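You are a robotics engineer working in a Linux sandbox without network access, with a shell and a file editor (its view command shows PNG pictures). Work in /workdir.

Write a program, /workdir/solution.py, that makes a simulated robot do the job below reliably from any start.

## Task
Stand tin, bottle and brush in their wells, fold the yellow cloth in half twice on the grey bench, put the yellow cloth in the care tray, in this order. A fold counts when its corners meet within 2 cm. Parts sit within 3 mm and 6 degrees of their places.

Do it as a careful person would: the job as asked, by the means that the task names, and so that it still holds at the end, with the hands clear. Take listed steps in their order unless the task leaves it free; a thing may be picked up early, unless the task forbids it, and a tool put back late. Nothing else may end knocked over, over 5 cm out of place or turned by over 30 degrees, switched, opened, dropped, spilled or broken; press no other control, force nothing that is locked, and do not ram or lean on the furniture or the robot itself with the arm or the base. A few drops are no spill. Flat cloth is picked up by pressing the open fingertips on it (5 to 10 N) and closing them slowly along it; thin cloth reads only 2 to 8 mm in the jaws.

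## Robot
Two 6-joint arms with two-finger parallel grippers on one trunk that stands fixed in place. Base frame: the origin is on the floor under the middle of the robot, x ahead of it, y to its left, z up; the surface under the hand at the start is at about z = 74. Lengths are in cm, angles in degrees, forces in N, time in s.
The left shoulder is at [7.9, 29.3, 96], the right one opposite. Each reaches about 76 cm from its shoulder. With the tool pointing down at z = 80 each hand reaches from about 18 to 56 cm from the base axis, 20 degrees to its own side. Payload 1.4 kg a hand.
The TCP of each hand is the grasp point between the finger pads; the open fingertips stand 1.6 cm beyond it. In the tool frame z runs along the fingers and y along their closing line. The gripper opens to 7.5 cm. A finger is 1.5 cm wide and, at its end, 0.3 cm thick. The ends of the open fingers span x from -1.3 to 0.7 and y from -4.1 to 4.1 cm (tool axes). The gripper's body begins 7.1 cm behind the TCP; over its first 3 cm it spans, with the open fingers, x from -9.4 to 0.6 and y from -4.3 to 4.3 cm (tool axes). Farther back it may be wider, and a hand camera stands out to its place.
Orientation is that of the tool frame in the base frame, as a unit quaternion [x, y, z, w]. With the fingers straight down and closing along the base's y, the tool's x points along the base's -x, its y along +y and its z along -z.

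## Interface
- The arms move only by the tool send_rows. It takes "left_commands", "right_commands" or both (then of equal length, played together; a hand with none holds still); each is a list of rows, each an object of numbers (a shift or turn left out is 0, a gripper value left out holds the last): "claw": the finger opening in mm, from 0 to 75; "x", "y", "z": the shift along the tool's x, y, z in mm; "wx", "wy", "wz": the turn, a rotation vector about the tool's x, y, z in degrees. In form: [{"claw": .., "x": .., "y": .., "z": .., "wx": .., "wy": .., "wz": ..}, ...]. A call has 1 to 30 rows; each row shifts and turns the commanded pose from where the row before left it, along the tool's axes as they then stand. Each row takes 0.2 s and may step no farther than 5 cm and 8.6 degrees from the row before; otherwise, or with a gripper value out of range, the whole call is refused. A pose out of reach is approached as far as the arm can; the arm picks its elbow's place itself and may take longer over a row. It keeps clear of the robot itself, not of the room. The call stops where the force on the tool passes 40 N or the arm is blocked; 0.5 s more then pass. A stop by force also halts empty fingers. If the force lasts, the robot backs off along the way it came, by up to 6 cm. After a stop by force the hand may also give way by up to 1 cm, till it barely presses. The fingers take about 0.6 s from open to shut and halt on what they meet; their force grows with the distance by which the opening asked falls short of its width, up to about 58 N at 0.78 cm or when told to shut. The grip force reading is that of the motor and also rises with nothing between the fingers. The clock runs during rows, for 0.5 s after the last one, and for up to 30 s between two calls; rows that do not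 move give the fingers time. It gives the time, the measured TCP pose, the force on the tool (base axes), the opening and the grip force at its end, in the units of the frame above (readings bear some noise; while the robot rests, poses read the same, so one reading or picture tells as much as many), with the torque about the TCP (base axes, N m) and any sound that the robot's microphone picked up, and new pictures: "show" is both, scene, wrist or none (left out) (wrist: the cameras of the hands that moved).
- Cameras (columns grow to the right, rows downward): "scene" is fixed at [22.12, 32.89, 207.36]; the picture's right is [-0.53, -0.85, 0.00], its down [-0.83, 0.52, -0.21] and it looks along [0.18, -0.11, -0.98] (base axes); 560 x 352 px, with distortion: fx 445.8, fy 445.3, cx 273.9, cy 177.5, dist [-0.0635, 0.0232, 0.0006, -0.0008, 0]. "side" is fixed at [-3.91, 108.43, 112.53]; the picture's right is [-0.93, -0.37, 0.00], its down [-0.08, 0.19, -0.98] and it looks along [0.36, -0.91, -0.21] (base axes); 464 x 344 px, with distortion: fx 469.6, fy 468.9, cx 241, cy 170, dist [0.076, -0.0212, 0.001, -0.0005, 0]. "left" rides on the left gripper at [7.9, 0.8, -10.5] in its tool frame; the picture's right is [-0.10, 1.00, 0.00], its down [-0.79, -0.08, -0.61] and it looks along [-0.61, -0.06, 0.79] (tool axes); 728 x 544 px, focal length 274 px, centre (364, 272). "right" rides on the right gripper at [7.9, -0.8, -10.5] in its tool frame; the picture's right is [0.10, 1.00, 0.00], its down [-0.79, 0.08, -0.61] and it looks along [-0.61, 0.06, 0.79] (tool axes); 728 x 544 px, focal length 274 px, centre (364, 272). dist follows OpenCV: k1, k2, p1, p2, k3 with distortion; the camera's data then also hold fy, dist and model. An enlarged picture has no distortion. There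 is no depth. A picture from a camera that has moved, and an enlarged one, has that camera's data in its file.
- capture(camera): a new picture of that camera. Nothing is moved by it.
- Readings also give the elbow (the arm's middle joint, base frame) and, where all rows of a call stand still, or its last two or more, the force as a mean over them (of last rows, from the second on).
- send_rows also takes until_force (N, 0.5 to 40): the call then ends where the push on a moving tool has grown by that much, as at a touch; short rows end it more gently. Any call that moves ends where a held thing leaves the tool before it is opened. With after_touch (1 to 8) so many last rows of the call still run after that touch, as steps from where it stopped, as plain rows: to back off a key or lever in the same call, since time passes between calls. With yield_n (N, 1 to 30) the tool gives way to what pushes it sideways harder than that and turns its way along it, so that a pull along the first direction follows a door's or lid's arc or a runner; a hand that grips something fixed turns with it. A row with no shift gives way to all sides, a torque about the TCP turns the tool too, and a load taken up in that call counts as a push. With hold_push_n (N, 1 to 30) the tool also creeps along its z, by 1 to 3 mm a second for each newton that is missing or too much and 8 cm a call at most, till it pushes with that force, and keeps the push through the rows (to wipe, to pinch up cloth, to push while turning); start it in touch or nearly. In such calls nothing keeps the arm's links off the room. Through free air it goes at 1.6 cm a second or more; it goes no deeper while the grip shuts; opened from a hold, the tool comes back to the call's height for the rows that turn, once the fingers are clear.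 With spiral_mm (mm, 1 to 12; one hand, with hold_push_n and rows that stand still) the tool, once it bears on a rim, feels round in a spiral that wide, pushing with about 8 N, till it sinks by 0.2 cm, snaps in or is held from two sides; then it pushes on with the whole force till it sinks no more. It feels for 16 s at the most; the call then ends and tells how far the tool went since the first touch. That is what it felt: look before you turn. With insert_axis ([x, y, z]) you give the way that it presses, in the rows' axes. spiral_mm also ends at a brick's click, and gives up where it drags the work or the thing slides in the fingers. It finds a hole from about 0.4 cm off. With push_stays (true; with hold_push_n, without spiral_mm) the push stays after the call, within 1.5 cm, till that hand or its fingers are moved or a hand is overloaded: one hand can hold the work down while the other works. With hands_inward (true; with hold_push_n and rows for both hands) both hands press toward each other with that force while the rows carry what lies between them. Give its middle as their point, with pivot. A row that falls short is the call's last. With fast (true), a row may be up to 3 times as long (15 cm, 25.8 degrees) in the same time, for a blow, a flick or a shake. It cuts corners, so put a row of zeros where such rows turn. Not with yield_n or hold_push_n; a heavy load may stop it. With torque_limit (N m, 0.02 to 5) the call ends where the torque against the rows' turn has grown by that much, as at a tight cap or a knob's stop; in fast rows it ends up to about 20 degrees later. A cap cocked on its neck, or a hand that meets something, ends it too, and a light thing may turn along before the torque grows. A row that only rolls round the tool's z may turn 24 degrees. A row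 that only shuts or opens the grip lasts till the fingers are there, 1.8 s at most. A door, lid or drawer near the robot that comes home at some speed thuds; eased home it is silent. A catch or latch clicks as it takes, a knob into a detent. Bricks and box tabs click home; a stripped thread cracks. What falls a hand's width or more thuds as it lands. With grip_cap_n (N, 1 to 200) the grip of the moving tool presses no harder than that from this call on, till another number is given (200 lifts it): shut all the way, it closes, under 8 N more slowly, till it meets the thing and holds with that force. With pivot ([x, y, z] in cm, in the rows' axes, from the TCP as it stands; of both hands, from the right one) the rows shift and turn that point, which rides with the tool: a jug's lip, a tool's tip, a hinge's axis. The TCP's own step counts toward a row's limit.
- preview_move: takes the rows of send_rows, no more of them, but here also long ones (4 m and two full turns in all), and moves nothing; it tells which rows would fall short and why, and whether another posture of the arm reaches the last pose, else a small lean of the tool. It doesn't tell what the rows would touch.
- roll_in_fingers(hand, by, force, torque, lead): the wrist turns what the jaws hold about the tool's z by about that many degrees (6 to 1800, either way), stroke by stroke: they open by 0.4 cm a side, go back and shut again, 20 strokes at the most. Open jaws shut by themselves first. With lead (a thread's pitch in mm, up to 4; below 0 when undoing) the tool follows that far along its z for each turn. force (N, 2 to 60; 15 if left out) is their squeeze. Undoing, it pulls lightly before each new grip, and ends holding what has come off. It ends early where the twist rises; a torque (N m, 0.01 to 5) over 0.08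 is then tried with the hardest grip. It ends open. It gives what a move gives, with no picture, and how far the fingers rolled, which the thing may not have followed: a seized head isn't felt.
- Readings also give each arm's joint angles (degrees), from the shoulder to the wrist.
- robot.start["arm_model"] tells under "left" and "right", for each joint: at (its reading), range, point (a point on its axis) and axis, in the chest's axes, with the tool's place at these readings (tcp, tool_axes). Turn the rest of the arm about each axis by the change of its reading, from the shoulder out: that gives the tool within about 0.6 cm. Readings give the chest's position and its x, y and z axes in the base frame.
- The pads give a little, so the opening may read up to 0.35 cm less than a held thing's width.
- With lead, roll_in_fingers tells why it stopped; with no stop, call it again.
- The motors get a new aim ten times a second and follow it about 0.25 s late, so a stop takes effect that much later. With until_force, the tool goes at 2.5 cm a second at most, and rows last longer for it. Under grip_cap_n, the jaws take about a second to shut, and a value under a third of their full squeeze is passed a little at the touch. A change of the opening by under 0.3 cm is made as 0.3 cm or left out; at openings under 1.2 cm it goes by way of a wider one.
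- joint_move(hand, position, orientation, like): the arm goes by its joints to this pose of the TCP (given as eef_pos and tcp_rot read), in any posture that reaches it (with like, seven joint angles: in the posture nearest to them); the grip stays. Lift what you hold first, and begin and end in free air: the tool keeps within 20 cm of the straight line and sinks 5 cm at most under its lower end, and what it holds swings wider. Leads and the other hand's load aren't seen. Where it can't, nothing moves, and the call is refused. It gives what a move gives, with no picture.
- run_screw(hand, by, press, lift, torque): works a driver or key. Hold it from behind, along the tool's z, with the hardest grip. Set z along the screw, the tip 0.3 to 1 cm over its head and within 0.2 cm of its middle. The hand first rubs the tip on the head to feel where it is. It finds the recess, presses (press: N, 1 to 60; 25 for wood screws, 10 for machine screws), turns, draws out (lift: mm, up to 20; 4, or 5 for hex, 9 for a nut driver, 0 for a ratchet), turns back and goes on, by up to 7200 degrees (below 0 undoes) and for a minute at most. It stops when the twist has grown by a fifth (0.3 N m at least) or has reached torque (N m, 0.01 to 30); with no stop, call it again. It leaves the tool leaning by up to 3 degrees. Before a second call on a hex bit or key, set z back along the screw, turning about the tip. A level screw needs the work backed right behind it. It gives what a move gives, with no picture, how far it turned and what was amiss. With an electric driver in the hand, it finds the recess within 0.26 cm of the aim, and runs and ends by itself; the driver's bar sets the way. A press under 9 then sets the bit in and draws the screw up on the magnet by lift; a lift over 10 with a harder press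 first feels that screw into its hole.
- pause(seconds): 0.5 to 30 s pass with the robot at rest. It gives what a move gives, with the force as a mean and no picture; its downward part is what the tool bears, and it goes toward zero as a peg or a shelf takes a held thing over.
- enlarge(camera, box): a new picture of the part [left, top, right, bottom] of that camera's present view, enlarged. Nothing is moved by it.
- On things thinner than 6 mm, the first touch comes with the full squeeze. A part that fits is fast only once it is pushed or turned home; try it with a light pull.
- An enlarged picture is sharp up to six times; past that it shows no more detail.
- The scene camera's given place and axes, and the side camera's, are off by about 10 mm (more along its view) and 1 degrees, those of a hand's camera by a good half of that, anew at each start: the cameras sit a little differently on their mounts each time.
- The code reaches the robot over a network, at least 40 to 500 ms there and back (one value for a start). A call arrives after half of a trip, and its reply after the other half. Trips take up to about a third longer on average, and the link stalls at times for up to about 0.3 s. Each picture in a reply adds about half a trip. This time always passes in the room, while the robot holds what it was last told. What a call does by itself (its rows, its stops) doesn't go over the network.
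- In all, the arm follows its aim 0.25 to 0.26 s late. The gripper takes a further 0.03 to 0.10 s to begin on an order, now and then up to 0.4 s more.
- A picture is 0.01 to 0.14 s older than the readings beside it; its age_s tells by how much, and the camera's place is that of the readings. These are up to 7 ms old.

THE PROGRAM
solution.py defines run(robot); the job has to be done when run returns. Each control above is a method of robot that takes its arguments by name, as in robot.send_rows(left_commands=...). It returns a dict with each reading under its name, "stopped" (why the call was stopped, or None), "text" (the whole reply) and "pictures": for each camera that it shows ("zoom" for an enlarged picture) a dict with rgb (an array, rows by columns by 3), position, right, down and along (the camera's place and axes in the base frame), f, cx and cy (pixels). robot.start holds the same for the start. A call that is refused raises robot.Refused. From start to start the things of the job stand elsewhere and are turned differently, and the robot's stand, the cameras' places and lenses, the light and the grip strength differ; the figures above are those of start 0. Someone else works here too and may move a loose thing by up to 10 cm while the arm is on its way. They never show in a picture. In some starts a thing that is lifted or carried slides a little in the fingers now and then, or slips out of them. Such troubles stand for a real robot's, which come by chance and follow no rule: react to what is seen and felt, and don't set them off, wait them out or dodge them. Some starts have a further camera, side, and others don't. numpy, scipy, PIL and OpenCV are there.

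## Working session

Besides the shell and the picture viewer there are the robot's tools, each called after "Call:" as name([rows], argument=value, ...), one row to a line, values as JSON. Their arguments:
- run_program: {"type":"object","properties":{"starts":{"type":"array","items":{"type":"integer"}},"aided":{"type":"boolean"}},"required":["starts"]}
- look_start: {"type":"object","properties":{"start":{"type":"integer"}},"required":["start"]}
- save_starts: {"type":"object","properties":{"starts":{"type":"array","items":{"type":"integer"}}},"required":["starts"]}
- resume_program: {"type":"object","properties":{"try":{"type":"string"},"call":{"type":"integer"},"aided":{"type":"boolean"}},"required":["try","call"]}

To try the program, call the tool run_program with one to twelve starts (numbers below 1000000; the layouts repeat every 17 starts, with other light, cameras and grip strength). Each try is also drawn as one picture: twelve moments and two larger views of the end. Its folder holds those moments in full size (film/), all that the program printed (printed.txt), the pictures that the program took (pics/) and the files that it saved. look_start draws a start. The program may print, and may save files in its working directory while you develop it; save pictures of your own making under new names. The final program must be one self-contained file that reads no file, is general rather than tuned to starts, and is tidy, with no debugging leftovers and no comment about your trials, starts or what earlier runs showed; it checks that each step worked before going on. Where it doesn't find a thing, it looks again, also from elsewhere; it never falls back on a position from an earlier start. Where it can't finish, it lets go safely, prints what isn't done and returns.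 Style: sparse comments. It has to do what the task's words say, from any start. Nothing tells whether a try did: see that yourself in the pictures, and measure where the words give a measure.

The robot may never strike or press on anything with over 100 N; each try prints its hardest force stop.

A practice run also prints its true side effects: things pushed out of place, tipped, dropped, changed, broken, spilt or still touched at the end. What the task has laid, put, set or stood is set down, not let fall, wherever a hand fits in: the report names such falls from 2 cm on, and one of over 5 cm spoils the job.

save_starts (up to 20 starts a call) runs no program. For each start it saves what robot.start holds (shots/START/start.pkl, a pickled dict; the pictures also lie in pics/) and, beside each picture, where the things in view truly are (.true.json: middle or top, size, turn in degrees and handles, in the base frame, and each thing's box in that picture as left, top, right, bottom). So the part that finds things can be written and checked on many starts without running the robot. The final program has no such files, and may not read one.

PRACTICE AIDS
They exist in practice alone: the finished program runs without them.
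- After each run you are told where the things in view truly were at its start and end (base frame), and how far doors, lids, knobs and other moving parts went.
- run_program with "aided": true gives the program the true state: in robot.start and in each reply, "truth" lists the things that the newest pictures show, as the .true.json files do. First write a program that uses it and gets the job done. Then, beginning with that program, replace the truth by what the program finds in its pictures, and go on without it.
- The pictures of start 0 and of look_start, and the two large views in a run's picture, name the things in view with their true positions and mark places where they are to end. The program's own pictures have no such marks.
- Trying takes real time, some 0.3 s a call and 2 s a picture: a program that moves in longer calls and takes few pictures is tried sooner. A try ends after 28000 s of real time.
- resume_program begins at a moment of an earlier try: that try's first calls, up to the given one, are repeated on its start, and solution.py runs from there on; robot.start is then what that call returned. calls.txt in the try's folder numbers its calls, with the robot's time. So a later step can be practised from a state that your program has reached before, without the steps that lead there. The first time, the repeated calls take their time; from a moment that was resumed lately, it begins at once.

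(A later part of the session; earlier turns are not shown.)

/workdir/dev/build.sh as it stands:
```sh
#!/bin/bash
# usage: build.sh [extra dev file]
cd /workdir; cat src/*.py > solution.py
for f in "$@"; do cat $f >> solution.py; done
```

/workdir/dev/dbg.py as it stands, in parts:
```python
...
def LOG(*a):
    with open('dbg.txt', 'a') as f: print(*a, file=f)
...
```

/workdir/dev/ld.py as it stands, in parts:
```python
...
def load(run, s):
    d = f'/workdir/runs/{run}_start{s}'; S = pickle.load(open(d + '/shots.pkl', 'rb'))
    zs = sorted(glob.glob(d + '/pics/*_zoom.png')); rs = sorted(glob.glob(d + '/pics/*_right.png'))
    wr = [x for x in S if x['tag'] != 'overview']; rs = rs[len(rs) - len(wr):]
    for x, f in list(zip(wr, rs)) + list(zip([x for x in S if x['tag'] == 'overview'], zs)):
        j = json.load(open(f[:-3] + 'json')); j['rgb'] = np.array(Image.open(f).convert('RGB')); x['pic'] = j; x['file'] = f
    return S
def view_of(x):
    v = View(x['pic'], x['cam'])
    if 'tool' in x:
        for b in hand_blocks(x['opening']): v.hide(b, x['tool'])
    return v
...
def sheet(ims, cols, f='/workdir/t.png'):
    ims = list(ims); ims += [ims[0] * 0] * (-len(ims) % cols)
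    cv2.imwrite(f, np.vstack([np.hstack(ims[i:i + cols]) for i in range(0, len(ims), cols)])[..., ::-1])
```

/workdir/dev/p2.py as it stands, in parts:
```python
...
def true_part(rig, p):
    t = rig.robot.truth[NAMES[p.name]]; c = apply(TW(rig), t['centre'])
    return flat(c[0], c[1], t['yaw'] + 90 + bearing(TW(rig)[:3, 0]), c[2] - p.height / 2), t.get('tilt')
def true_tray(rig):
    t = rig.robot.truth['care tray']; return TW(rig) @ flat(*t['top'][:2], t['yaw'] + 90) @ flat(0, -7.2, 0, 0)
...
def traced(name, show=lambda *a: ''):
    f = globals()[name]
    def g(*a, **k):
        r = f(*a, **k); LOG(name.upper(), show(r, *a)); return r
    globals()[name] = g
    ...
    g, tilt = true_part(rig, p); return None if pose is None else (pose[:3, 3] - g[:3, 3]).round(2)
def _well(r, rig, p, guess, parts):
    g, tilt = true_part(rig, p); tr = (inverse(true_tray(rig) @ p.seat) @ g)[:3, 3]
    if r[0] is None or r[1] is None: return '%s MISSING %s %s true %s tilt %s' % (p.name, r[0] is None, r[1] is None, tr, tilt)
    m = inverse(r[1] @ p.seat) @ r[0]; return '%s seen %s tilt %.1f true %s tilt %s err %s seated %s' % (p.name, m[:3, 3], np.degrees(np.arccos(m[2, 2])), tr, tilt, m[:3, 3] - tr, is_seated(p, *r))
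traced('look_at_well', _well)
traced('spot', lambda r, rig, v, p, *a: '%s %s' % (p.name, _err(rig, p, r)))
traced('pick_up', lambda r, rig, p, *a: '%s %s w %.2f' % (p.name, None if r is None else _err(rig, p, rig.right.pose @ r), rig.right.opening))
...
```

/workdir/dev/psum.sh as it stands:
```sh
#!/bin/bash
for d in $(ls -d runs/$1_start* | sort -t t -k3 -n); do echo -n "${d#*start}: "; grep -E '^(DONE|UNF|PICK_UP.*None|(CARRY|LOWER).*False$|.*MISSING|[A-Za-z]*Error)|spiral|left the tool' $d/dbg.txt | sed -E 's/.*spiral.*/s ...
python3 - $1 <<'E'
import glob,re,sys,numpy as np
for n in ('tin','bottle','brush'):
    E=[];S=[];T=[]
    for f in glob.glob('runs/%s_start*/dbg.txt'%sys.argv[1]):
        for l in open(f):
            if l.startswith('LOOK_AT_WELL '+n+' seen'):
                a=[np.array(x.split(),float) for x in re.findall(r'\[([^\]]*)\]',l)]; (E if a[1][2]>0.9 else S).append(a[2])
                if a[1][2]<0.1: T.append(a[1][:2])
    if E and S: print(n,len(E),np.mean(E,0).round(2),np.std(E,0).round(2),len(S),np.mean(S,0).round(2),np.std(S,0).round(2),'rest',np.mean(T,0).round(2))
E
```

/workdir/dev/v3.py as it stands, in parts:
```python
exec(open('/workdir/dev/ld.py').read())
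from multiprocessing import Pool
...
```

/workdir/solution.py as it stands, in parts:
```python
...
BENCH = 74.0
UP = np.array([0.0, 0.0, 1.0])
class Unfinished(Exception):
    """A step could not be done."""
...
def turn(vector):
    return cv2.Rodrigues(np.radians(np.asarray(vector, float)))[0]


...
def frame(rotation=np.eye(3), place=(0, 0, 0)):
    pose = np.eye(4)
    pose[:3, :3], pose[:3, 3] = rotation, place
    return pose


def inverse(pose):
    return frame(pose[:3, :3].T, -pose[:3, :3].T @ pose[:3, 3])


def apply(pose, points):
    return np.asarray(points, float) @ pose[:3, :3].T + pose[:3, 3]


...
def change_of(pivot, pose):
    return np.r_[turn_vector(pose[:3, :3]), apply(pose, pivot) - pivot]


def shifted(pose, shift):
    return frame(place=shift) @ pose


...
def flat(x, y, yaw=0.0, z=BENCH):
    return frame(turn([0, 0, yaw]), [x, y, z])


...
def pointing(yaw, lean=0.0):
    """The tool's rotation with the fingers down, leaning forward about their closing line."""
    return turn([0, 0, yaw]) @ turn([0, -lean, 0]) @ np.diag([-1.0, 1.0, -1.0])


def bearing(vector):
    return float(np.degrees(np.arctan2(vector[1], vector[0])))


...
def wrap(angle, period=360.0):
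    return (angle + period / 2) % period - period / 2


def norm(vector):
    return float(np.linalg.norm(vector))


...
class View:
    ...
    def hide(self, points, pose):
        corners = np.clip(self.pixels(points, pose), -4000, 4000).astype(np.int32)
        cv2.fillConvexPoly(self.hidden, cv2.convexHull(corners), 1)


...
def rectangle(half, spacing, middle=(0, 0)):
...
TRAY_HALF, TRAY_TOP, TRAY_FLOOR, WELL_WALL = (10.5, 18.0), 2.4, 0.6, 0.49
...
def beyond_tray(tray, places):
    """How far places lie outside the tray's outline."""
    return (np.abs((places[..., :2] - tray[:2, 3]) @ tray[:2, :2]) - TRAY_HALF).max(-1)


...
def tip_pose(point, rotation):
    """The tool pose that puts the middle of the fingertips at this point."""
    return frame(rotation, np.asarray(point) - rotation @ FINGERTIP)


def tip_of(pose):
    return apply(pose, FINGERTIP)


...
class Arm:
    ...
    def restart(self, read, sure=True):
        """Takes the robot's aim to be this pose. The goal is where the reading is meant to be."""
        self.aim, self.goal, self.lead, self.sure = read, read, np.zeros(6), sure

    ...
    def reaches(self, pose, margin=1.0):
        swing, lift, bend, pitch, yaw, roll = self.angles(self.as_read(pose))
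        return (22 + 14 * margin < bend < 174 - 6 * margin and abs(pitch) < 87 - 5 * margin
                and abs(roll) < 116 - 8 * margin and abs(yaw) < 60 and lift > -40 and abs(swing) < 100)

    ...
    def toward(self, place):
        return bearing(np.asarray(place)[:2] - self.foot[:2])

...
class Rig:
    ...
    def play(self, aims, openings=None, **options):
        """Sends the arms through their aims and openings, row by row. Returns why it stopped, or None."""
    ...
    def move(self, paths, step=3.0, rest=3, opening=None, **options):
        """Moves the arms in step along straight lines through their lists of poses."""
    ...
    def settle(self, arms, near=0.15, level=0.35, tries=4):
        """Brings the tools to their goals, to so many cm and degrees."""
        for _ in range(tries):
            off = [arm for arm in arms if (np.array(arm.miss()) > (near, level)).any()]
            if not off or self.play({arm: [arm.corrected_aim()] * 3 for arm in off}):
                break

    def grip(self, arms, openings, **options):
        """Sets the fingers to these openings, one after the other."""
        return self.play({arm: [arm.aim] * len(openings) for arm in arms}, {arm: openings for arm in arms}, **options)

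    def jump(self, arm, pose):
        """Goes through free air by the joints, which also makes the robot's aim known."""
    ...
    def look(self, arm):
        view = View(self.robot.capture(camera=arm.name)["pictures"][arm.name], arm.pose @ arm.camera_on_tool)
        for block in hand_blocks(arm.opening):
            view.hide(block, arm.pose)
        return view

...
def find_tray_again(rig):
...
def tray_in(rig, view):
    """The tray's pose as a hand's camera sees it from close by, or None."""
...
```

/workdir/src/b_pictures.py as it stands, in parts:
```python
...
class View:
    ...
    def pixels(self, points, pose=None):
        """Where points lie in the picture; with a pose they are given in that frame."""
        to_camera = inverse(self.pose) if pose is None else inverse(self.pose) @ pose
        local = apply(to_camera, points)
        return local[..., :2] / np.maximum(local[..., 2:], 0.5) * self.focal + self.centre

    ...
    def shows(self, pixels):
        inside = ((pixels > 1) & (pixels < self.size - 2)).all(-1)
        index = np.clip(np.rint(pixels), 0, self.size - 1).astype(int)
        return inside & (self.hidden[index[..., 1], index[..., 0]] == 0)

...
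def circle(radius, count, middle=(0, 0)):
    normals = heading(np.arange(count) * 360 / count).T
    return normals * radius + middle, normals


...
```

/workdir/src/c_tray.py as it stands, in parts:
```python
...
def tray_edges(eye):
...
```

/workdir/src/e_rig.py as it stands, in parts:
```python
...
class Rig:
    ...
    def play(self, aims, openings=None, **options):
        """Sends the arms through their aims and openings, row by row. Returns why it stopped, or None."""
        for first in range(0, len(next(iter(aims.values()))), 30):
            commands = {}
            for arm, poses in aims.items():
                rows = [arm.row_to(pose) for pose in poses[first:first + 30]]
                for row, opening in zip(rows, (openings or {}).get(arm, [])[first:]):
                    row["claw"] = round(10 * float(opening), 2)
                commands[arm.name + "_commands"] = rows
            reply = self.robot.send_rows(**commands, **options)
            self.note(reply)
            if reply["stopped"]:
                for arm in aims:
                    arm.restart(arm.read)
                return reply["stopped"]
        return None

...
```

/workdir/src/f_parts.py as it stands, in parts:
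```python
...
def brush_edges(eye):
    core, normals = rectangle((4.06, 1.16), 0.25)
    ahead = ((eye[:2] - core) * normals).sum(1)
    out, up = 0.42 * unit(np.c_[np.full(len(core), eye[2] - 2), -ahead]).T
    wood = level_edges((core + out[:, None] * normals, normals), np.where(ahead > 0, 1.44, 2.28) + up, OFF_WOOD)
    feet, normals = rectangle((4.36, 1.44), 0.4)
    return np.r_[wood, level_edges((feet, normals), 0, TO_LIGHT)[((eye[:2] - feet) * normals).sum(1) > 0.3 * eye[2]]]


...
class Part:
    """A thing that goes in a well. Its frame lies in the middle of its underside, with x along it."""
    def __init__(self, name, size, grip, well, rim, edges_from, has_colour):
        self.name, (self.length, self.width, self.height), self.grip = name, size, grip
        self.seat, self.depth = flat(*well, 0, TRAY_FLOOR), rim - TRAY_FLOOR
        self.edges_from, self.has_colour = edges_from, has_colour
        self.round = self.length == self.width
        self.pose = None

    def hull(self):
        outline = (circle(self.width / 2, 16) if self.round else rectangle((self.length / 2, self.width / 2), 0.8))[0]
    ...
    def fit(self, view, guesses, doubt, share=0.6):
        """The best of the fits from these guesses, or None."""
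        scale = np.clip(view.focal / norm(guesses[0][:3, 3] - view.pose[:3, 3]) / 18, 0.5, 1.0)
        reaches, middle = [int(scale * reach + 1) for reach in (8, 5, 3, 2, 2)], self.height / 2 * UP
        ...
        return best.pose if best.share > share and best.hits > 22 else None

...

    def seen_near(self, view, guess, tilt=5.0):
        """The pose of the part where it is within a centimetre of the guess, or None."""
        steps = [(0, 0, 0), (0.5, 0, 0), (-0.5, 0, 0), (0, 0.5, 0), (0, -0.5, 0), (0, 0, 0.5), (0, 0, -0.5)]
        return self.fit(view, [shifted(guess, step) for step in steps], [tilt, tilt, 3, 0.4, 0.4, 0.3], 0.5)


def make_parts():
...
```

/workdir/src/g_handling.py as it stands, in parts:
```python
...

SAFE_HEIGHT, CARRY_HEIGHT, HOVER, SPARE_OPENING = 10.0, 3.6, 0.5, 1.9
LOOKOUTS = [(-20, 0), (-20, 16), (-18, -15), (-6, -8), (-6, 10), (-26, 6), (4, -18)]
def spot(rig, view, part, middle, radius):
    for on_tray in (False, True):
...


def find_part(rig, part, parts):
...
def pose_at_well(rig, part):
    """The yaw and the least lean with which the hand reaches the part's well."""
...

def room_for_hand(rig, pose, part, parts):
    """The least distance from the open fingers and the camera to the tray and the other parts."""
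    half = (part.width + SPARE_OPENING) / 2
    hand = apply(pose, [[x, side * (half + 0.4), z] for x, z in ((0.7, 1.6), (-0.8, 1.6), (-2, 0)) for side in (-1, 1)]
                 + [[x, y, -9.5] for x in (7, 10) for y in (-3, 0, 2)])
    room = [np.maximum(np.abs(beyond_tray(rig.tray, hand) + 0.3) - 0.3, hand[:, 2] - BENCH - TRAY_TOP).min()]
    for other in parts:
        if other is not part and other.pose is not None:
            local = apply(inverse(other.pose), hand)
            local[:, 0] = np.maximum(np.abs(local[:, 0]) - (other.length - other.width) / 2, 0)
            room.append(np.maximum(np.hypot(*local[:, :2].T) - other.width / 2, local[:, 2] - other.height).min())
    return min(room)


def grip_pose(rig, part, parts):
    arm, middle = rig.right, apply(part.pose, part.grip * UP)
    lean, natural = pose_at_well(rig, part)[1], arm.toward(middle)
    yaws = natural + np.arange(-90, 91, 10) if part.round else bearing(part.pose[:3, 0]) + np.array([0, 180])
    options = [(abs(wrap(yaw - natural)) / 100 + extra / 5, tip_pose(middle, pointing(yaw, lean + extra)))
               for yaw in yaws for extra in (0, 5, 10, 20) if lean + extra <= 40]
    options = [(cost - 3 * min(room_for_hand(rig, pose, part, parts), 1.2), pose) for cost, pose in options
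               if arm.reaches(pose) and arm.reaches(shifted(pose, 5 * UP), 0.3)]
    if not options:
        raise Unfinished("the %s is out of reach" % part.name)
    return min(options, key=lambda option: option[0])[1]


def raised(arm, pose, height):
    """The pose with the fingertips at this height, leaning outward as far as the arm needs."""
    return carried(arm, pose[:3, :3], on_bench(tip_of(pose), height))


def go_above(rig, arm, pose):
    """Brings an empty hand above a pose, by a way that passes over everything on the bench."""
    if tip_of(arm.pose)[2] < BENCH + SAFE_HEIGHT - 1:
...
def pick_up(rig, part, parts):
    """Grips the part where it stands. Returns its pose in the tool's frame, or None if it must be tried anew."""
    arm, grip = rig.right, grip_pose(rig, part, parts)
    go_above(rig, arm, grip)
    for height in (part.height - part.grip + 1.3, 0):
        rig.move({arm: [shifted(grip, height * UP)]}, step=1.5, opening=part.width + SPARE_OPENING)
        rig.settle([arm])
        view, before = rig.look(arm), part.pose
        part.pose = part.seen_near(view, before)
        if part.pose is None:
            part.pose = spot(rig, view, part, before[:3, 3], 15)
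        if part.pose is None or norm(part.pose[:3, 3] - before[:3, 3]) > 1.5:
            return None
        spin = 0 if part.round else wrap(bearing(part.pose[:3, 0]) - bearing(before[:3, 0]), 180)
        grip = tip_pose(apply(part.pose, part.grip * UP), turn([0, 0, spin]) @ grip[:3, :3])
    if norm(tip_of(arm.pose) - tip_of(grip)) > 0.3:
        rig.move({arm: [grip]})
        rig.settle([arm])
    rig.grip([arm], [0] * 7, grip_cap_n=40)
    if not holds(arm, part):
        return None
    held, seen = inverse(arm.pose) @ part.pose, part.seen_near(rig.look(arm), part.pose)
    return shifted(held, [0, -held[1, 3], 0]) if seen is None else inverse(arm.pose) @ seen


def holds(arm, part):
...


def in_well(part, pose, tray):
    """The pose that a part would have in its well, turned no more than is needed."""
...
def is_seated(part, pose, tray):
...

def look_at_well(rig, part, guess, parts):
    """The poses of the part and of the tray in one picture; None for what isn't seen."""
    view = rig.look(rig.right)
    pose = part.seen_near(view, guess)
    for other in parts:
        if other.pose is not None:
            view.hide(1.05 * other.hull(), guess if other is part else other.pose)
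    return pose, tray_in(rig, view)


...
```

```bash
cd /workdir && python3 - <<'E'
import re
f=open('src/f_parts.py').read()
f=f.replace("rectangle((4.06, 1.16), 0.25)","rectangle((4.07, 1.175), 0.25)")
f=f.replace("""        self.pose = None

    def hull""","""        self.pose = self.home = None

    def hull""")
f=f.replace('''    def seen_near(self, view, guess, tilt=5.0):
        """The pose of the part where it is within a centimetre of the guess, or None."""
        steps = [(0, 0, 0), (0.5, 0, 0), (-0.5, 0, 0), (0, 0.5, 0), (0, -0.5, 0), (0, 0, 0.5), (0, 0, -0.5)]
        return self.fit(view, [shifted(guess, step) for step in steps], [tilt, tilt, 3, 0.4, 0.4, 0.3], 0.5)
''','''    def seen_near(self, view, guess):
        """The pose of the part where it is within a centimetre of the guess, or None."""
        tilt = 0.5 if abs(guess[2, 3] - BENCH) < 0.3 else 5.0
        steps = [(0, 0, 0), (0.5, 0, 0), (-0.5, 0, 0), (0, 0.5, 0), (0, -0.5, 0), (0, 0, 0.5), (0, 0, -0.5)]
        return self.fit(view, [shifted(guess, step) for step in steps], [tilt, tilt, 3, 0.4, 0.4, 0.3], 0.5)

    def seen_held(self, view, tool, held):
        """The part's pose in the tool's frame after it may have slid in the fingers, or None."""
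        tilt = 5.0 if self.round else 0.6
        guesses = [shifted(tool @ held, along * tool[:3, 0] - down * UP)
                   for down in (0, 0.5, -0.5, 1.0, 1.5, 2.0) for along in (0, 0.5, -0.5)]
        pose = self.fit(view, guesses, [tilt, tilt, 3, 0.4, 0.4, 0.3], 0.5)
        return None if pose is None else inverse(tool) @ pose
''')
open('src/f_parts.py','w').write(f)
g=open('src/g_handling.py').read()
g=g.replace("10.0, 3.6, 0.5, 1.9","10.0, 4.2, 0.5, 1.9")
a=g.index("def room_for_hand"); b=g.index("def raised")
g=g[:a]+'''def room_for_hand(rig, pose, part, parts):
    """The least distance from the open fingers and the camera to the bench, the tray and the other parts."""
    half = (part.width + SPARE_OPENING) / 2
    hand = apply(pose, [[x, side * (half + 0.4), z] for x, z in ((0.7, 1.6), (-0.8, 1.6), (-2, 0)) for side in (-1, 1)]
                 + [[x, y, -9.5] for x in (7, 10) for y in (-3, 0, 2)])
    height, beyond = hand[:, 2] - BENCH, beyond_tray(rig.tray, hand)
    room = [np.maximum(np.abs(beyond + 0.3) - 0.3, height - TRAY_TOP).min(), (height + 0.6 * (beyond > 0)).min()]
    for other in parts:
        if other is not part and other.pose is not None:
            local = apply(inverse(other.pose), hand)
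            local[:, 0] = np.maximum(np.abs(local[:, 0]) - (other.length - other.width) / 2, 0)
            room.append(np.maximum(np.hypot(*local[:, :2].T) - other.width / 2, local[:, 2] - other.height).min())
    return min(room)


def grip_pose(rig, part, parts):
    """The grip that leaves most room, is square to the part and suits its well best."""
    arm, middle = rig.right, apply(part.pose, part.grip * UP)
    lean, natural = pose_at_well(rig, part)[1], arm.toward(middle)
    yaws = natural + np.arange(-90, 91, 10) if part.round else bearing(part.pose[:3, 0]) + np.array([0, 180])
    tilt = np.degrees(np.cross(UP, part.pose[:3, 2]))
    options = []
    for yaw in yaws:
        for extra in (0, 5, 10, 20, -10, -20, -30):
            pose = tip_pose(middle, turn(tilt) @ pointing(yaw, lean + extra))
            if arm.reaches(pose) and arm.reaches(shifted(pose, 5 * UP), 0.3):
                cost = abs(wrap(yaw - natural)) / 100 + (extra / 10 if extra >= 0 else 1 - extra / 30) + 2 * abs(pose[2, 1])
                options.append((cost - 4 * min(room_for_hand(rig, pose, part, parts), 1.2), pose))
    if not options:
        raise Unfinished("the %s is out of reach" % part.name)
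    return min(options, key=lambda option: option[0])[1]


'''+g[b:]
g=g.replace('''    held, seen = inverse(arm.pose) @ part.pose, part.seen_near(rig.look(arm), part.pose)
    return shifted(held, [0, -held[1, 3], 0]) if seen is None else inverse(arm.pose) @ seen
''','''    held = inverse(arm.pose) @ part.pose
    seen = part.seen_held(rig.look(arm), arm.pose, held)
    return shifted(held, [0, -held[1, 3], 0]) if seen is None else seen
''')
a=g.index("def look_at_well")
g=g[:a]+'''def tray_behind(rig, view, part, pose, parts):
    """The tray's pose from what the parts leave in sight of it, or None."""
    for other in parts:
        if other.pose is not None:
            view.hide(1.05 * other.hull(), pose if other is part else other.pose)
    return tray_in(rig, view)


def upright_at(rig, part, held, place, fixed):
    """The pose in which the hand can best stand the held part at a place, or None. A fixed brush keeps its line."""
    arm, options = rig.right, []
    for yaw in range(0, 360, 180 if fixed and not part.round else 10):
        pose = place @ flat(0, 0, yaw, 0)
        hand = pose @ inverse(held)
        if apply(hand, [10, 0, -9.5])[2] > BENCH + 3 and all(arm.reaches(shifted(hand, z * UP), 0.5) for z in (-0.5, 4)):
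            options.append((abs(wrap(bearing(hand[:3, 1]) - 90 - arm.toward(place[:3, 3]))), pose))
    return min(options, key=lambda option: option[0])[1] if options else None


def carry(rig, part, held, goals):
    """Lifts the held part and takes it low over these poses. Returns whether it is still held."""
    arm = rig.right
    if not arm.sure:
        rig.jump(arm, arm.pose)

    def lift_needed():
        return BENCH + CARRY_HEIGHT - apply(arm.pose @ held, part.hull())[:, 2].min()

    for attempt in range(3):
        if lift_needed() > 0.7 and holds(arm, part):
            rig.move({arm: [raised(arm, arm.pose, tip_of(arm.pose)[2] - BENCH + lift_needed())]}, step=1.5, rest=2)
    for pose in goals:
        if not holds(arm, part) or lift_needed() > 1.2:
            return False
        rig.move({arm: [shifted(pose, (BENCH + CARRY_HEIGHT - pose[2, 3]) * UP) @ inverse(held)]}, step=2.0, rest=2)
        rig.settle([arm], 0.4, 1.5, 2)
    return holds(arm, part)


def lower_into_well(rig, part, held, parts):
    """Sets the held part down in its well. Returns its pose in the tool's frame, and whether the well was seen."""
    arm, tray = rig.right, rig.tray

    def measured():
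        nonlocal held, tray
        view = rig.look(arm)
        seen = part.seen_held(view, arm.pose, held)
        held = held if seen is None else seen
        tray = tray_behind(rig, view, part, arm.pose @ held, parts)
        return tray is not None and holds(arm, part)

    def from_seat(height):
        return shifted(in_well(part, arm.pose @ held, tray), height * UP) @ inverse(held)

    for attempt in range(5):
        if not measured():
            return held, False
        miss = change_of((arm.pose @ held)[:3, 3], from_seat(part.depth + HOVER) @ inverse(arm.pose))
        if norm(miss[3:5]) > 2.5 and not carry(rig, part, held, [from_seat(0) @ held]):
            return held, False
        if attempt == 4 or attempt and norm(miss[3:5]) < 0.1 and norm(miss[:3]) < 2:
            break
        rig.move({arm: [from_seat(part.depth + HOVER + 0.3 * (attempt == 0))]}, step=1.0)
        rig.settle([arm], 0.08)
    rig.move({arm: [from_seat(-0.3)]}, step=0.4)
    if measured() and not is_seated(part, arm.pose @ held, tray):
        rig.play({arm: [arm.aim] * 5}, hold_push_n=8, spiral_mm=5, insert_axis=(-UP @ arm.aim[:3, :3]).tolist())
        arm.restart(arm.read, sure=False)
    return held, True


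def let_part_go(rig, part):
    arm = rig.right
    if not arm.sure:
        rig.jump(arm, arm.pose)
    rig.grip([arm], [part.width + 1.2] * 3)
    rig.move({arm: [raised(arm, arm.pose, tip_of(arm.pose)[2] - BENCH + part.height - part.grip + 3)]}, step=1.0)


def put_back(rig, part, held):
    """Stands the held part where it was first found. Returns its pose in the tool's frame."""
    arm, home = rig.right, upright_at(rig, part, held, part.home, False)
    if home is not None and carry(rig, part, held, [home]):
        seen = part.seen_held(rig.look(arm), arm.pose, held)
        held = held if seen is None else seen
        rig.move({arm: [shifted(home, -0.2 * UP) @ inverse(held)]}, step=0.8)
    elif holds(arm, part):
        rig.move({arm: [shifted(arm.pose, -CARRY_HEIGHT * UP)]}, step=0.5, until_force=6)
    return held


def try_to_seat(rig, part, parts):
    """Takes the part to its well once, and notes where it is afterwards."""
    arm, held = rig.right, pick_up(rig, part, parts)
    if held is None:
        rig.grip([arm], [part.width + SPARE_OPENING] * 2)
        return
    goal, down = upright_at(rig, part, held, rig.tray @ part.seat, True), False
    if goal is not None:
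        # The brush comes in lengthwise, past the bottle.
        detour = not part.round and beyond_tray(rig.tray, part.pose[:3, 3]) > 0
        if carry(rig, part, held, [shifted(goal, -13 * rig.tray[:3, 0])] * detour + [goal]):
            held, down = lower_into_well(rig, part, held, parts)
    lost_tray = goal is not None and holds(arm, part) and not down
    if holds(arm, part) and not down:
        held = put_back(rig, part, held)
    place = arm.pose @ held
    let_part_go(rig, part)
    view = rig.look(arm)
    part.pose = part.seen_near(view, in_well(part, place, rig.tray)) if down else None
    if part.pose is None:
        part.pose = spot(rig, view, part, place[:3, 3], 15)
    if lost_tray:
        go_above(rig, arm, arm.pose)
        find_tray_again(rig)
    elif down and part.pose is not None:
        tray = tray_behind(rig, view, part, part.pose, parts)
        part.pose = part.pose if tray is None else rig.tray @ inverse(tray) @ part.pose


def stand_in_well(rig, part, parts):
    for attempt in range(8):
        if part.pose is None:
            go_above(rig, rig.right, rig.right.pose)
            find_part(rig, part, parts)
        if is_seated(part, part.pose, rig.tray):
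            return
        if part.pose[2, 2] > 0.99 and beyond_tray(rig.tray, part.pose[:3, 3]) > part.length / 2 or part.home is None:
            part.home = flat(*part.pose[:2, 3], bearing(part.pose[:3, 0]))
        try_to_seat(rig, part, parts)
    if part.pose is None or not is_seated(part, part.pose, rig.tray):
        raise Unfinished("the %s could not be stood in its well" % part.name)
'''
open('src/g_handling.py','w').write(g)
p=open('dev/p2.py').read()
a=p.index("def _well"); b=p.index("traced('spot'")
p=p[:a]+'''def _well(r, rig, view, p, pose, parts):
    g, tilt = true_part(rig, p); tr = (inverse(true_tray(rig) @ p.seat) @ g)[:3, 3]
    if r is None: return '%s MISSING tray true %s tilt %s' % (p.name, tr, tilt)
    m = inverse(r @ p.seat) @ pose; return '%s seen %s tilt %.1f true %s tilt %s err %s seated %s' % (p.name, m[:3, 3], np.degrees(np.arccos(m[2, 2])), tr, tilt, m[:3, 3] - tr, is_seated(p, pose, r))
traced('tray_behind', _well)
_sh = Part.seen_held
def _sh2(p, view, tool, held):
    r = _sh(p, view, tool, held)
    if r is None: LOG('HELD MISSING', p.name)
    elif norm((r - held)[:3, 3]) > 0.5: LOG('SLID', p.name, (r - held)[:3, 3])
    return r
Part.seen_held = _sh2
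traced('put_back', lambda r, rig, p, *a: p.name)
'''+p[b:]
open('dev/p2.py','w').write(p)
s=open('dev/psum.sh').read().replace("LOOK_AT_WELL","TRAY_BEHIND").replace("'^(DONE|UNF|","'^(DONE|UNF|SLID|PUT_BACK|").replace("s/DONE.*/DONE/","s/DONE.*\\] \\[/DONE tray [/")
open('dev/psum.sh','w').write(s)
E
dev/build.sh dev/dbg.py dev/p2.py && python3 -c "import ast;ast.parse(open('solution.py').read())" && python3 -m pyflakes solution.py 2>/dev/null | head
```

```text
(no output)
```

Call:
run_program(starts=[1,5,8,20,21,26,33,34,36,40], aided=true)

```text
start 1: the program ran to its end; ended at 167 s after 129 calls; force stops 0; side effects: ck brush is still touched; picture: runs/027_start1/film.png
truly, at the start (base frame, cm): green wax tin middle [38.7, -9.0, 75.2], turned -86.0 degrees; wooden polishing brush middle [40.3, -30.0, 75.4], turned 2.0 degrees; leather cream bottle middle [38.3, -39.3, 77.4], turned -66.0 degrees; yellow cloth middle [53.2, 15.3, 74.1], its own corners [[37.3, 30.7, 74.1], [37.8, 0.5, 74.1], [68.2, 0.4, 74.1], [67.6, 30.7, 74.1]], 100% lying open; grey bench top [73.7, -9.7, 74.0], turned -90.0 degrees; care tray top [57.5, -17.0, 74.6], turned -90.0 degrees; wooden care tray middle [57.5, -24.2, 75.2], turned -90.0 degrees
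truly, at the end (base frame, cm): green wax tin middle [63.1, -34.7, 75.8], turned -126.0 degrees; wooden polishing brush middle [40.8, -23.8, 75.4], turned 3.0 degrees; leather cream bottle middle [53.6, -38.2, 78.0], turned -64.0 degrees; yellow cloth middle [53.2, 15.3, 74.1], its own corners [[37.3, 30.7, 74.1], [37.8, 0.5, 74.1], [68.2, 0.4, 74.1], [67.6, 30.7, 74.1]], 100% lying open; grey bench top [73.7, -9.7, 74.0], turned -90.0 degrees; care tray top [57.5, -17.0, 74.6], turned -90.0 degrees; wooden care tray middle [57.5, -24.2, 75.2], turned -90.0 degrees; glue brush middle [14.2, 70.6, 76.3], turned -170.0 degrees; white charger middle [27.7, 81.8, 86.6], turned -90.0 degrees; glue-caked board middle [-8.3, 79.6, 77.0], turned -179.0 degrees

start 5: the program ran to its end; ended at 137 s after 114 calls; force stops 0; side effects: ck brush is still touched; picture: runs/027_start5/film.png
truly, at the start (base frame, cm): green wax tin middle [39.3, -16.3, 75.2], turned -105.0 degrees; wooden polishing brush middle [40.0, -29.9, 75.4], turned 47.0 degrees; leather cream bottle middle [40.9, -39.4, 77.4], turned -84.0 degrees; yellow cloth middle [54.2, 11.4, 74.1], its own corners [[38.5, 27.0, 74.1], [38.6, -3.2, 74.1], [69.0, -3.7, 74.1], [68.9, 26.6, 74.1]], 100% lying open; grey bench top [73.7, -9.7, 74.0], turned -90.0 degrees; care tray top [57.5, -17.0, 74.6], turned -90.0 degrees
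truly, at the end (base frame, cm): green wax tin middle [63.1, -34.7, 75.8], turned -135.0 degrees; wooden polishing brush middle [40.0, -29.9, 75.4], turned 48.0 degrees; leather cream bottle middle [53.5, -38.2, 78.0], turned -81.0 degrees; yellow cloth middle [54.2, 11.4, 74.1], its own corners [[38.5, 27.0, 74.1], [38.6, -3.2, 74.1], [69.0, -3.7, 74.1], [68.9, 26.6, 74.1]], 100% lying open; grey bench top [73.7, -9.7, 74.0], turned -90.0 degrees; care tray top [57.5, -17.0, 74.6], turned -90.0 degrees; wooden care tray middle [57.5, -24.2, 75.2], turned -90.0 degrees; glue brush middle [14.2, 70.6, 76.3], turned -170.0 degrees; white charger middle [27.7, 81.8, 86.6], turned -90.0 degrees; crusted glue pot middle [-8.1, 79.6, 81.3], turned 180.0 degrees; glue-caked board middle [-8.3, 79.6, 77.0], turned -179.0 degrees

start 8: the program ran to its end; ended at 166 s after 112 calls; force stops 0; side effects: ck brush is still touched; picture: runs/027_start8/film.png
truly, at the start (base frame, cm): green wax tin middle [38.9, -13.2, 75.2], turned -73.0 degrees; wooden polishing brush middle [37.7, -28.7, 75.4], turned -7.0 degrees; leather cream bottle middle [41.9, -38.1, 77.4], turned -104.0 degrees; yellow cloth middle [50.4, 15.3, 74.1], its own corners [[33.3, 29.5, 74.1], [36.2, -0.6, 74.1], [66.5, 1.6, 74.1], [63.7, 31.7, 74.1]], 100% lying open; grey bench top [73.7, -9.7, 74.0], turned -90.0 degrees; care tray top [57.5, -17.0, 74.6], turned -90.0 degrees; wooden care tray middle [57.5, -24.2, 75.2], turned -90.0 degrees
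truly, at the end (base frame, cm): green wax tin middle [63.1, -34.8, 75.8], turned -102.0 degrees; wooden polishing brush middle [37.7, -28.7, 75.4], turned -7.0 degrees; leather cream bottle middle [53.5, -38.3, 78.0], turned -97.0 degrees; yellow cloth middle [50.4, 15.3, 74.1], its own corners [[33.3, 29.5, 74.1], [36.2, -0.6, 74.1], [66.5, 1.6, 74.1], [63.7, 31.7, 74.1]], 100% lying open; grey bench top [73.7, -9.7, 74.0], turned -90.0 degrees; care tray top [57.5, -17.0, 74.6], turned -90.0 degrees; wooden care tray middle [57.5, -24.2, 75.2], turned -90.0 degrees

start 20: the program ran to its end; ended at 190 s after 136 calls; force stops 0; side effects: ck brush is still touched; picture: runs/027_start20/film.png
truly, at the start (base frame, cm): green wax tin middle [37.1, -15.5, 75.2], turned -101.0 degrees; wooden polishing brush middle [39.1, -28.6, 75.4], turned -126.0 degrees; leather cream bottle middle [42.6, -36.1, 77.4], turned -73.0 degrees; yellow cloth middle [54.0, 18.8, 74.1], its own corners [[37.0, 33.1, 74.1], [39.7, 2.9, 74.1], [70.0, 5.0, 74.1], [67.3, 35.2, 74.1]], 100% lying open; grey bench top [73.7, -9.7, 74.0], turned -90.0 degrees; care tray top [57.5, -17.0, 74.6], turned -90.0 degrees
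truly, at the end (base frame, cm): green wax tin middle [63.3, -34.8, 75.8], turned -132.0 degrees; wooden polishing brush middle [41.3, -22.3, 75.4], turned -127.0 degrees; leather cream bottle middle [53.4, -38.2, 78.0], turned -74.0 degrees; yellow cloth middle [54.0, 18.8, 74.1], its own corners [[37.0, 33.1, 74.1], [39.7, 2.9, 74.1], [70.0, 5.0, 74.1], [67.3, 35.2, 74.1]], 100% lying open; grey bench top [73.7, -9.7, 74.0], turned -90.0 degrees; care tray top [57.5, -17.0, 74.6], turned -90.0 degrees; wooden care tray middle [57.5, -24.2, 75.2], turned -90.0 degrees; white charger middle [27.7, 81.8, 86.6], turned -90.0 degrees

start 21: the program ran to its end; ended at 142 s after 110 calls; force stops 0; side effects: ck brush is still touched; picture: runs/027_start21/film.png
truly, at the start (base frame, cm): green wax tin middle [39.8, -11.7, 75.2], turned -80.0 degrees; wooden polishing brush middle [40.3, -25.4, 75.4], turned -136.0 degrees; leather cream bottle middle [42.4, -36.7, 77.4], turned -73.0 degrees; yellow cloth middle [53.2, 19.4, 74.1], its own corners [[37.5, 35.1, 74.1], [37.6, 4.8, 74.1], [67.9, 4.3, 74.1], [67.9, 34.5, 74.1]], 100% lying open; grey bench top [73.7, -9.7, 74.0], turned -90.0 degrees; care tray top [57.5, -17.0, 74.6], turned -90.0 degrees
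truly, at the end (base frame, cm): green wax tin middle [63.4, -34.8, 75.8], turned -111.0 degrees; wooden polishing brush middle [40.3, -25.4, 75.4], turned -136.0 degrees; leather cream bottle middle [53.5, -38.2, 78.0], turned -74.0 degrees; yellow cloth middle [53.2, 19.4, 74.1], its own corners [[37.5, 35.1, 74.1], [37.6, 4.8, 74.1], [67.9, 4.3, 74.1], [67.9, 34.5, 74.1]], 100% lying open; grey bench top [73.7, -9.7, 74.0], turned -90.0 degrees; care tray top [57.5, -17.0, 74.6], turned -90.0 degrees; wooden care tray middle [57.5, -24.2, 75.2], turned -90.0 degrees; glue brush middle [14.2, 70.6, 76.3], turned -170.0 degrees

start 26: the program ran to its end; ended at 132 s after 99 calls; force stops 0; side effects: ck brush is still touched; picture: runs/027_start26/film.png
truly, at the start (base frame, cm): green wax tin middle [27.8, -16.7, 75.2], turned -108.0 degrees; wooden polishing brush middle [30.3, -30.4, 75.4], turned 147.0 degrees; leather cream bottle middle [28.3, -40.7, 77.4], turned -88.0 degrees; yellow cloth middle [46.8, 11.5, 74.1], its own corners [[34.3, 29.8, 74.1], [28.7, 0.1, 74.1], [58.5, -6.1, 74.1], [64.0, 23.6, 74.1]], 100% lying open; grey bench top [63.7, -14.7, 74.0], turned -90.0 degrees; care tray top [47.5, -22.0, 74.6], turned -90.0 degrees; wooden care tray middle [47.5, -29.2, 75.2], turned -90.0 degrees
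truly, at the end (base frame, cm): green wax tin middle [53.2, -39.8, 75.8], turned -148.0 degrees; wooden polishing brush middle [30.3, -30.4, 75.4], turned 148.0 degrees; leather cream bottle middle [43.4, -43.2, 78.0], turned -78.0 degrees; yellow cloth middle [46.8, 11.5, 74.1], its own corners [[34.3, 29.8, 74.1], [28.7, 0.1, 74.1], [58.5, -6.1, 74.1], [64.0, 23.6, 74.1]], 100% lying open; grey bench top [63.7, -14.7, 74.0], turned -90.0 degrees; care tray top [47.5, -22.0, 74.6], turned -90.0 degrees; wooden care tray middle [47.5, -29.2, 75.2], turned -90.0 degrees; glue brush middle [4.2, 65.6, 76.3], turned -170.0 degrees; white charger middle [17.7, 76.8, 86.6], turned -90.0 degrees; thread spool middle [15.4, 93.3, 79.6], turned 180.0 degrees

start 33: the program ran to its end; ended at 198 s after 126 calls; force stops 0; side effects: ck brush is still touched; picture: runs/027_start33/film.png
truly, at the start (base frame, cm): green wax tin middle [40.1, -14.1, 75.2], turned -82.0 degrees; wooden polishing brush middle [39.8, -29.2, 75.4], turned -110.0 degrees; leather cream bottle middle [41.8, -39.3, 77.4], turned -67.0 degrees; yellow cloth middle [57.4, 11.6, 74.1], its own corners [[41.8, 27.4, 74.1], [41.7, -2.9, 74.1], [72.0, -3.6, 74.1], [72.2, 26.6, 74.1]], 100% lying open; grey bench top [73.7, -14.7, 74.0], turned -90.0 degrees; care tray top [57.5, -22.0, 74.6], turned -90.0 degrees
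truly, at the end (base frame, cm): green wax tin middle [63.1, -39.7, 75.8], turned -110.0 degrees; wooden polishing brush middle [39.9, -29.1, 75.4], turned -110.0 degrees; leather cream bottle middle [53.5, -43.2, 78.0], turned -66.0 degrees; yellow cloth middle [57.4, 11.6, 74.1], its own corners [[41.8, 27.4, 74.1], [41.7, -2.9, 74.1], [72.0, -3.6, 74.1], [72.2, 26.6, 74.1]], 100% lying open; grey bench top [73.7, -14.7, 74.0], turned -90.0 degrees; care tray top [57.5, -22.0, 74.6], turned -90.0 degrees; wooden care tray middle [57.5, -29.2, 75.2], turned -90.0 degrees

start 34: the program ran to its end; ended at 203 s after 146 calls; force stops 0; side effects: none; picture: runs/027_start34/film.png
truly, at the start (base frame, cm): green wax tin middle [28.4, 0.7, 75.2], turned -108.0 degrees; wooden polishing brush middle [29.3, -17.4, 75.4], turned 47.0 degrees; leather cream bottle middle [30.2, -25.4, 77.4], turned -87.0 degrees; yellow cloth middle [41.6, 27.6, 74.1], its own corners [[28.5, 45.5, 74.1], [23.9, 15.6, 74.1], [53.9, 10.4, 74.1], [58.4, 40.3, 74.1]], 100% lying open; grey bench top [63.8, 0.3, 74.0], turned -90.0 degrees; care tray top [47.5, -7.0, 74.6], turned -90.0 degrees; wooden care tray middle [47.5, -14.2, 75.2], turned -90.0 degrees
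truly, at the end (base frame, cm): green wax tin middle [53.2, -24.7, 75.8], turned -160.0 degrees; wooden polishing brush middle [29.3, -17.4, 75.4], turned 47.0 degrees; leather cream bottle middle [40.4, -29.0, 77.2], turned -76.0 degrees; yellow cloth middle [41.6, 27.6, 74.1], its own corners [[28.5, 45.5, 74.1], [23.9, 15.6, 74.1], [53.9, 10.4, 74.1], [58.4, 40.3, 74.1]], 100% lying open; grey bench top [63.8, 0.3, 74.0], turned -90.0 degrees; care tray top [47.5, -7.0, 74.6], turned -90.0 degrees; wooden care tray middle [47.5, -14.2, 75.2], turned -90.0 degrees; glue brush middle [4.2, 80.6, 76.3], turned -170.0 degrees

start 36: the program ran to its end; ended at 137 s after 107 calls; force stops 0; side effects: ck brush is still touched; picture: runs/027_start36/film.png
truly, at the start (base frame, cm): green wax tin middle [35.9, -5.9, 75.2], turned -87.0 degrees; wooden polishing brush middle [34.9, -18.1, 75.4], turned 150.0 degrees; leather cream bottle middle [33.8, -34.1, 77.4], turned -108.0 degrees; yellow cloth middle [53.1, 21.5, 74.1], its own corners [[38.0, 37.8, 74.1], [36.9, 7.5, 74.1], [67.3, 5.8, 74.1], [68.4, 36.1, 74.1]], 100% lying open; grey bench top [68.7, -4.7, 74.0], turned -90.0 degrees; care tray top [52.5, -12.0, 74.6], turned -90.0 degrees; wooden care tray middle [52.5, -19.2, 75.2], turned -90.0 degrees
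truly, at the end (base frame, cm): green wax tin middle [58.1, -29.8, 75.8], turned -125.0 degrees; wooden polishing brush middle [34.8, -18.1, 75.4], turned 150.0 degrees; leather cream bottle middle [48.4, -33.2, 78.0], turned -109.0 degrees; yellow cloth middle [53.1, 21.5, 74.1], its own corners [[38.0, 37.8, 74.1], [36.9, 7.5, 74.1], [67.3, 5.8, 74.1], [68.4, 36.1, 74.1]], 100% lying open; grey bench top [68.7, -4.7, 74.0], turned -90.0 degrees; care tray top [52.5, -12.0, 74.6], turned -90.0 degrees; wooden care tray middle [52.5, -19.2, 75.2], turned -90.0 degrees; glue brush middle [9.2, 75.6, 76.3], turned -170.0 degrees; white charger middle [22.7, 86.8, 86.6], turned -90.0 degrees

start 40: the program ran to its end; ended at 179 s after 116 calls; force stops 0; side effects: ck brush is still touched; picture: runs/027_start40/film.png
truly, at the start (base frame, cm): green wax tin middle [35.3, -5.2, 75.2], turned -113.0 degrees; wooden polishing brush middle [34.1, -18.5, 75.4], turned -114.0 degrees; leather cream bottle middle [36.0, -28.0, 77.4], turned -86.0 degrees; yellow cloth middle [53.0, 25.0, 74.1], its own corners [[33.6, 35.8, 74.1], [42.0, 6.7, 74.1], [71.3, 14.5, 74.1], [63.0, 43.6, 74.1]], 100% lying open; grey bench top [68.8, 0.3, 74.0], turned -90.0 degrees; care tray top [52.5, -7.0, 74.6], turned -90.0 degrees; wooden care tray middle [52.5, -14.2, 75.2], turned -90.0 degrees
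truly, at the end (base frame, cm): green wax tin middle [58.1, -24.7, 75.8], turned -143.0 degrees; wooden polishing brush middle [34.1, -18.5, 75.4], turned -114.0 degrees; leather cream bottle middle [48.4, -28.2, 78.0], turned -86.0 degrees; yellow cloth middle [53.0, 25.0, 74.1], its own corners [[33.6, 35.8, 74.1], [42.0, 6.7, 74.1], [71.3, 14.5, 74.1], [63.0, 43.6, 74.1]], 100% lying open; grey bench top [68.8, 0.3, 74.0], turned -90.0 degrees; care tray top [52.5, -7.0, 74.6], turned -90.0 degrees; wooden care tray middle [52.5, -14.2, 75.2], turned -90.0 degrees; glue brush middle [9.2, 80.6, 76.3], turned -170.0 degrees; white charger middle [22.7, 91.8, 86.6], turned -90.0 degrees
```

```bash
cd /workdir && dev/psum.sh 027; tail -12 runs/027_start5/dbg.txt | cut -c1-160; echo; grep -vE '^sighting' runs/027_start34/dbg.txt | sed -n '/PICK_UP bottle/,$p' | cut -c1-175 | sed -E 's/real=[0-9.]* //; s/_commands//; s/T=\[[^]]*\] //' | grep -vE 'joint_move|capture' | head -24
```

```text
1: PICK_UP brush None w 5.07|UNFINISHED crash Traceback (most recent call last):|TypeError: can't multiply sequence by non-int of type 'numpy.bool'|
5: UNFINISHED crash Traceback (most recent call last):|TypeError: can't multiply sequence by non-int of type 'numpy.bool'|
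8: UNFINISHED crash Traceback (most recent call last):|TypeError: can't multiply sequence by non-int of type 'numpy.bool'|
20: PICK_UP brush None w 5.07|UNFINISHED crash Traceback (most recent call last):|TypeError: can't multiply sequence by non-int of type 'numpy.bool'|
21: spiral|UNFINISHED crash Traceback (most recent call last):|TypeError: can't multiply sequence by non-int of type 'numpy.bool'|
26: UNFINISHED crash Traceback (most recent call last):|TypeError: can't multiply sequence by non-int of type 'numpy.bool'|
33: UNFINISHED crash Traceback (most recent call last):|TypeError: can't multiply sequence by non-int of type 'numpy.bool'|
34: spiral|UNFINISHED the bottle was not found standing|
36: UNFINISHED crash Traceback (most recent call last):|TypeError: can't multiply sequence by non-int of type 'numpy.bool'|
40: UNFINISHED crash Traceback (most recent call last):|TypeError: can't multiply sequence by non-int of type 'numpy.bool'|
tin 36 [ 0.1   0.01 -0.01] [0.06 0.03 0.04] 23 [ 0.06 -0.   -0.01] [0.05 0.03 0.03] rest [-0.05 -0.02]
bottle 39 [-0.12 -0.01  0.05] [0.31 0.04 0.07] 19 [-0.04 -0.01  0.03] [0.2  0.03 0.08] rest [-0.03  0.02]
         ~^^^^^^^
  File "solution.py", line 1290, in run
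    for p in parts: stand_in_well(rig, p, parts)
                    ~~~~~~~~~~~~~^^^^^^^^^^^^^^^
  File "solution.py", line 1113, in stand_in_well
    try_to_seat(rig, part, parts)
    ~~~~~~~~~~~^^^^^^^^^^^^^^^^^^
  File "solution.py", line 1085, in try_to_seat
    if carry(rig, part, held, [shifted(goal, -13 * rig.tray[:3, 0])] * detour + [goal]):
                              ~~~~~~~~~~~~~~~~~~~~~~~~~~~~~~~~~~~~~~~^~~~~~~~
TypeError: can't multiply sequence by non-int of type 'numpy.bool'


PICK_UP bottle [ 0.01  0.03 -0.1 ] w 3.08
  #90 send_rows t=119.3 {'right': 5} r p=[30.18, -25.73, 82.44] F=[-0.2, -0.2, -1.9] w=3.08 g=37 
  #91 send_rows t=122.0 {'right': 10} r p=[44.38, -28.15, 82.44] F=[-2.9, 0.2, -0.9] w=3.08 g=36 
CARRY bottle True
TRAY_BEHIND bottle seen [-0.22  0.15  3.93] tilt 1.2 true [0.7  0.23 3.6 ] tilt 0 err [-0.92 -0.08  0.33] seated False
  #93 send_rows t=124.5 {'right': 6} r p=[44.41, -28.19, 80.19] F=[-3.6, 1.1, -0.2] w=3.08 g=37 
  #94 send_rows t=125.8 {'right': 3} r p=[44.97, -28.16, 80.2] F=[-5.2, 0.1, -0.1] w=3.08 g=37 
  #95 send_rows t=127.1 {'right': 3} r p=[44.74, -28.26, 80.2] F=[2.3, 0.7, -1.3] w=3.08 g=37 
  #96 send_rows t=128.4 {'right': 3} r p=[44.61, -28.25, 80.19] F=[3.0, 0.3, -0.3] w=3.08 g=37 
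  #97 send_rows t=129.9 {'right': 3} r p=[44.58, -28.29, 80.19] F=[2.8, 0.0, -0.9] w=3.08 g=36 
TRAY_BEHIND bottle seen [0.06 0.11 1.28] tilt 1.4 true [1.   0.13 1.3 ] tilt 2 err [-0.94 -0.02 -0.02] seated False
  #99 send_rows t=131.9 {'right': 4} r p=[44.06, -28.38, 79.86] F=[3.9, -0.6, -1.6] w=3.08 g=37 
  #100 send_rows t=133.2 {'right': 3} r p=[44.53, -28.39, 80.24] F=[2.0, -0.1, -1.6] w=3.08 g=37 
  #101 send_rows t=134.5 {'right': 3} r p=[44.53, -28.5, 80.28] F=[1.9, -0.4, -0.8] w=3.08 g=37 
  #102 send_rows t=135.8 {'right': 3} r p=[44.5, -28.39, 80.31] F=[0.7, 0.0, -2.0] w=3.08 g=36 
  #103 send_rows t=137.1 {'right': 3} r p=[44.39, -28.33, 80.36] F=[0.1, 0.2, -2.3] w=3.08 g=36 
TRAY_BEHIND bottle seen [-0.15 -0.26  1.45] tilt 0.1 true [ 0.8  -0.17  1.5 ] tilt 2 err [-0.95 -0.09 -0.05] seated False
  #105 send_rows t=139.2 {'right': 4} r p=[44.52, -28.22, 80.46] F=[-2.3, 0.1, -1.8] w=3.08 g=37 
  #106 send_rows t=140.5 {'right': 3} r p=[44.52, -28.08, 80.46] F=[-2.7, -0.8, -1.4] w=3.08 g=36 
  #107 send_rows t=141.8 {'right': 3} r p=[44.52, -28.07, 80.42] F=[-4.0, 0.0, 0.2] w=3.08 g=36 
  #108 send_rows t=143.1 {'right': 3} r p=[44.53, -28.06, 80.42] F=[-3.1, -0.4, 0.2] w=3.08 g=37 
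  #109 send_rows t=144.4 {'right': 3} r p=[44.64, -28.18, 80.2] F=[-0.1, -0.1, 0.5] w=3.08 g=37 
TRAY_BEHIND bottle seen [0.19 0.08 1.32] tilt 0.3 true [1.   0.13 1.3 ] tilt 1 err [-0.81 -0.05  0.02] seated False
  #111 send_rows t=146.4 {'right': 4} r p=[44.21, -28.31, 79.98] F=[2.6, 0.5, -0.5] w=3.08 g=37 
```

```bash
cd /workdir && python3 - <<'E'
exec(open('/workdir/dev/ld.py').read())
S=load('027',34); parts=make_parts(); P=parts[1]; ims=[]
for i,x in enumerate(S):
    if 86<=x['n']<=104:
        v=view_of(x); g=true_part(x,'bottle'); f=P.seen_held(v,x['tool'],inverse(x['tool'])@g)
        tt=x['truth']['care tray']; T=x['TW']@flat(*tt['top'][:2],tt['yaw']+90)@flat(0,-7.2,0,0)
        print(i,x['n'],'bottle err',(x['tool']@f)[:3,3]-g[:3,3],'rig.tray err',x['tray'][:3,3]-T[:3,3])
        im=np.clip(v.rgb*255*1.2,0,255).astype(np.uint8).copy()
        for pose,col in ((x['tray'],(255,0,255)),(T,(255,255,0))):
            px=v.pixels(tray_edges(apply(inverse(pose),v.pose[:3,3]))[:,:3],pose)
            for p in px[v.shows(px)]: cv2.circle(im,tuple(p.round().astype(int)),1,col,-1)
        pose=x['tool']@f
        for p in v.pixels(P.edges_from(apply(inverse(pose),v.pose[:3,3]))[:,:3],pose): cv2.circle(im,tuple(p.round().astype(int)),1,(0,255,255),-1)
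        ims.append(im[:400])
sheet(ims[-4:],2)
E
```

```text
18 87 bottle err [-0.    0.06 -0.16] rig.tray err [0.84 0.01 0.  ]
19 89 bottle err [ 0.    0.02 -0.06] rig.tray err [0.84 0.01 0.  ]
20 92 bottle err [ 0.09 -0.11 -0.14] rig.tray err [0.84 0.01 0.  ]
21 98 bottle err [-0.1  -0.16 -0.16] rig.tray err [ 0.92 -0.04  0.  ]
22 104 bottle err [-0.03  0.04 -0.13] rig.tray err [ 0.84 -0.18  0.  ]
```

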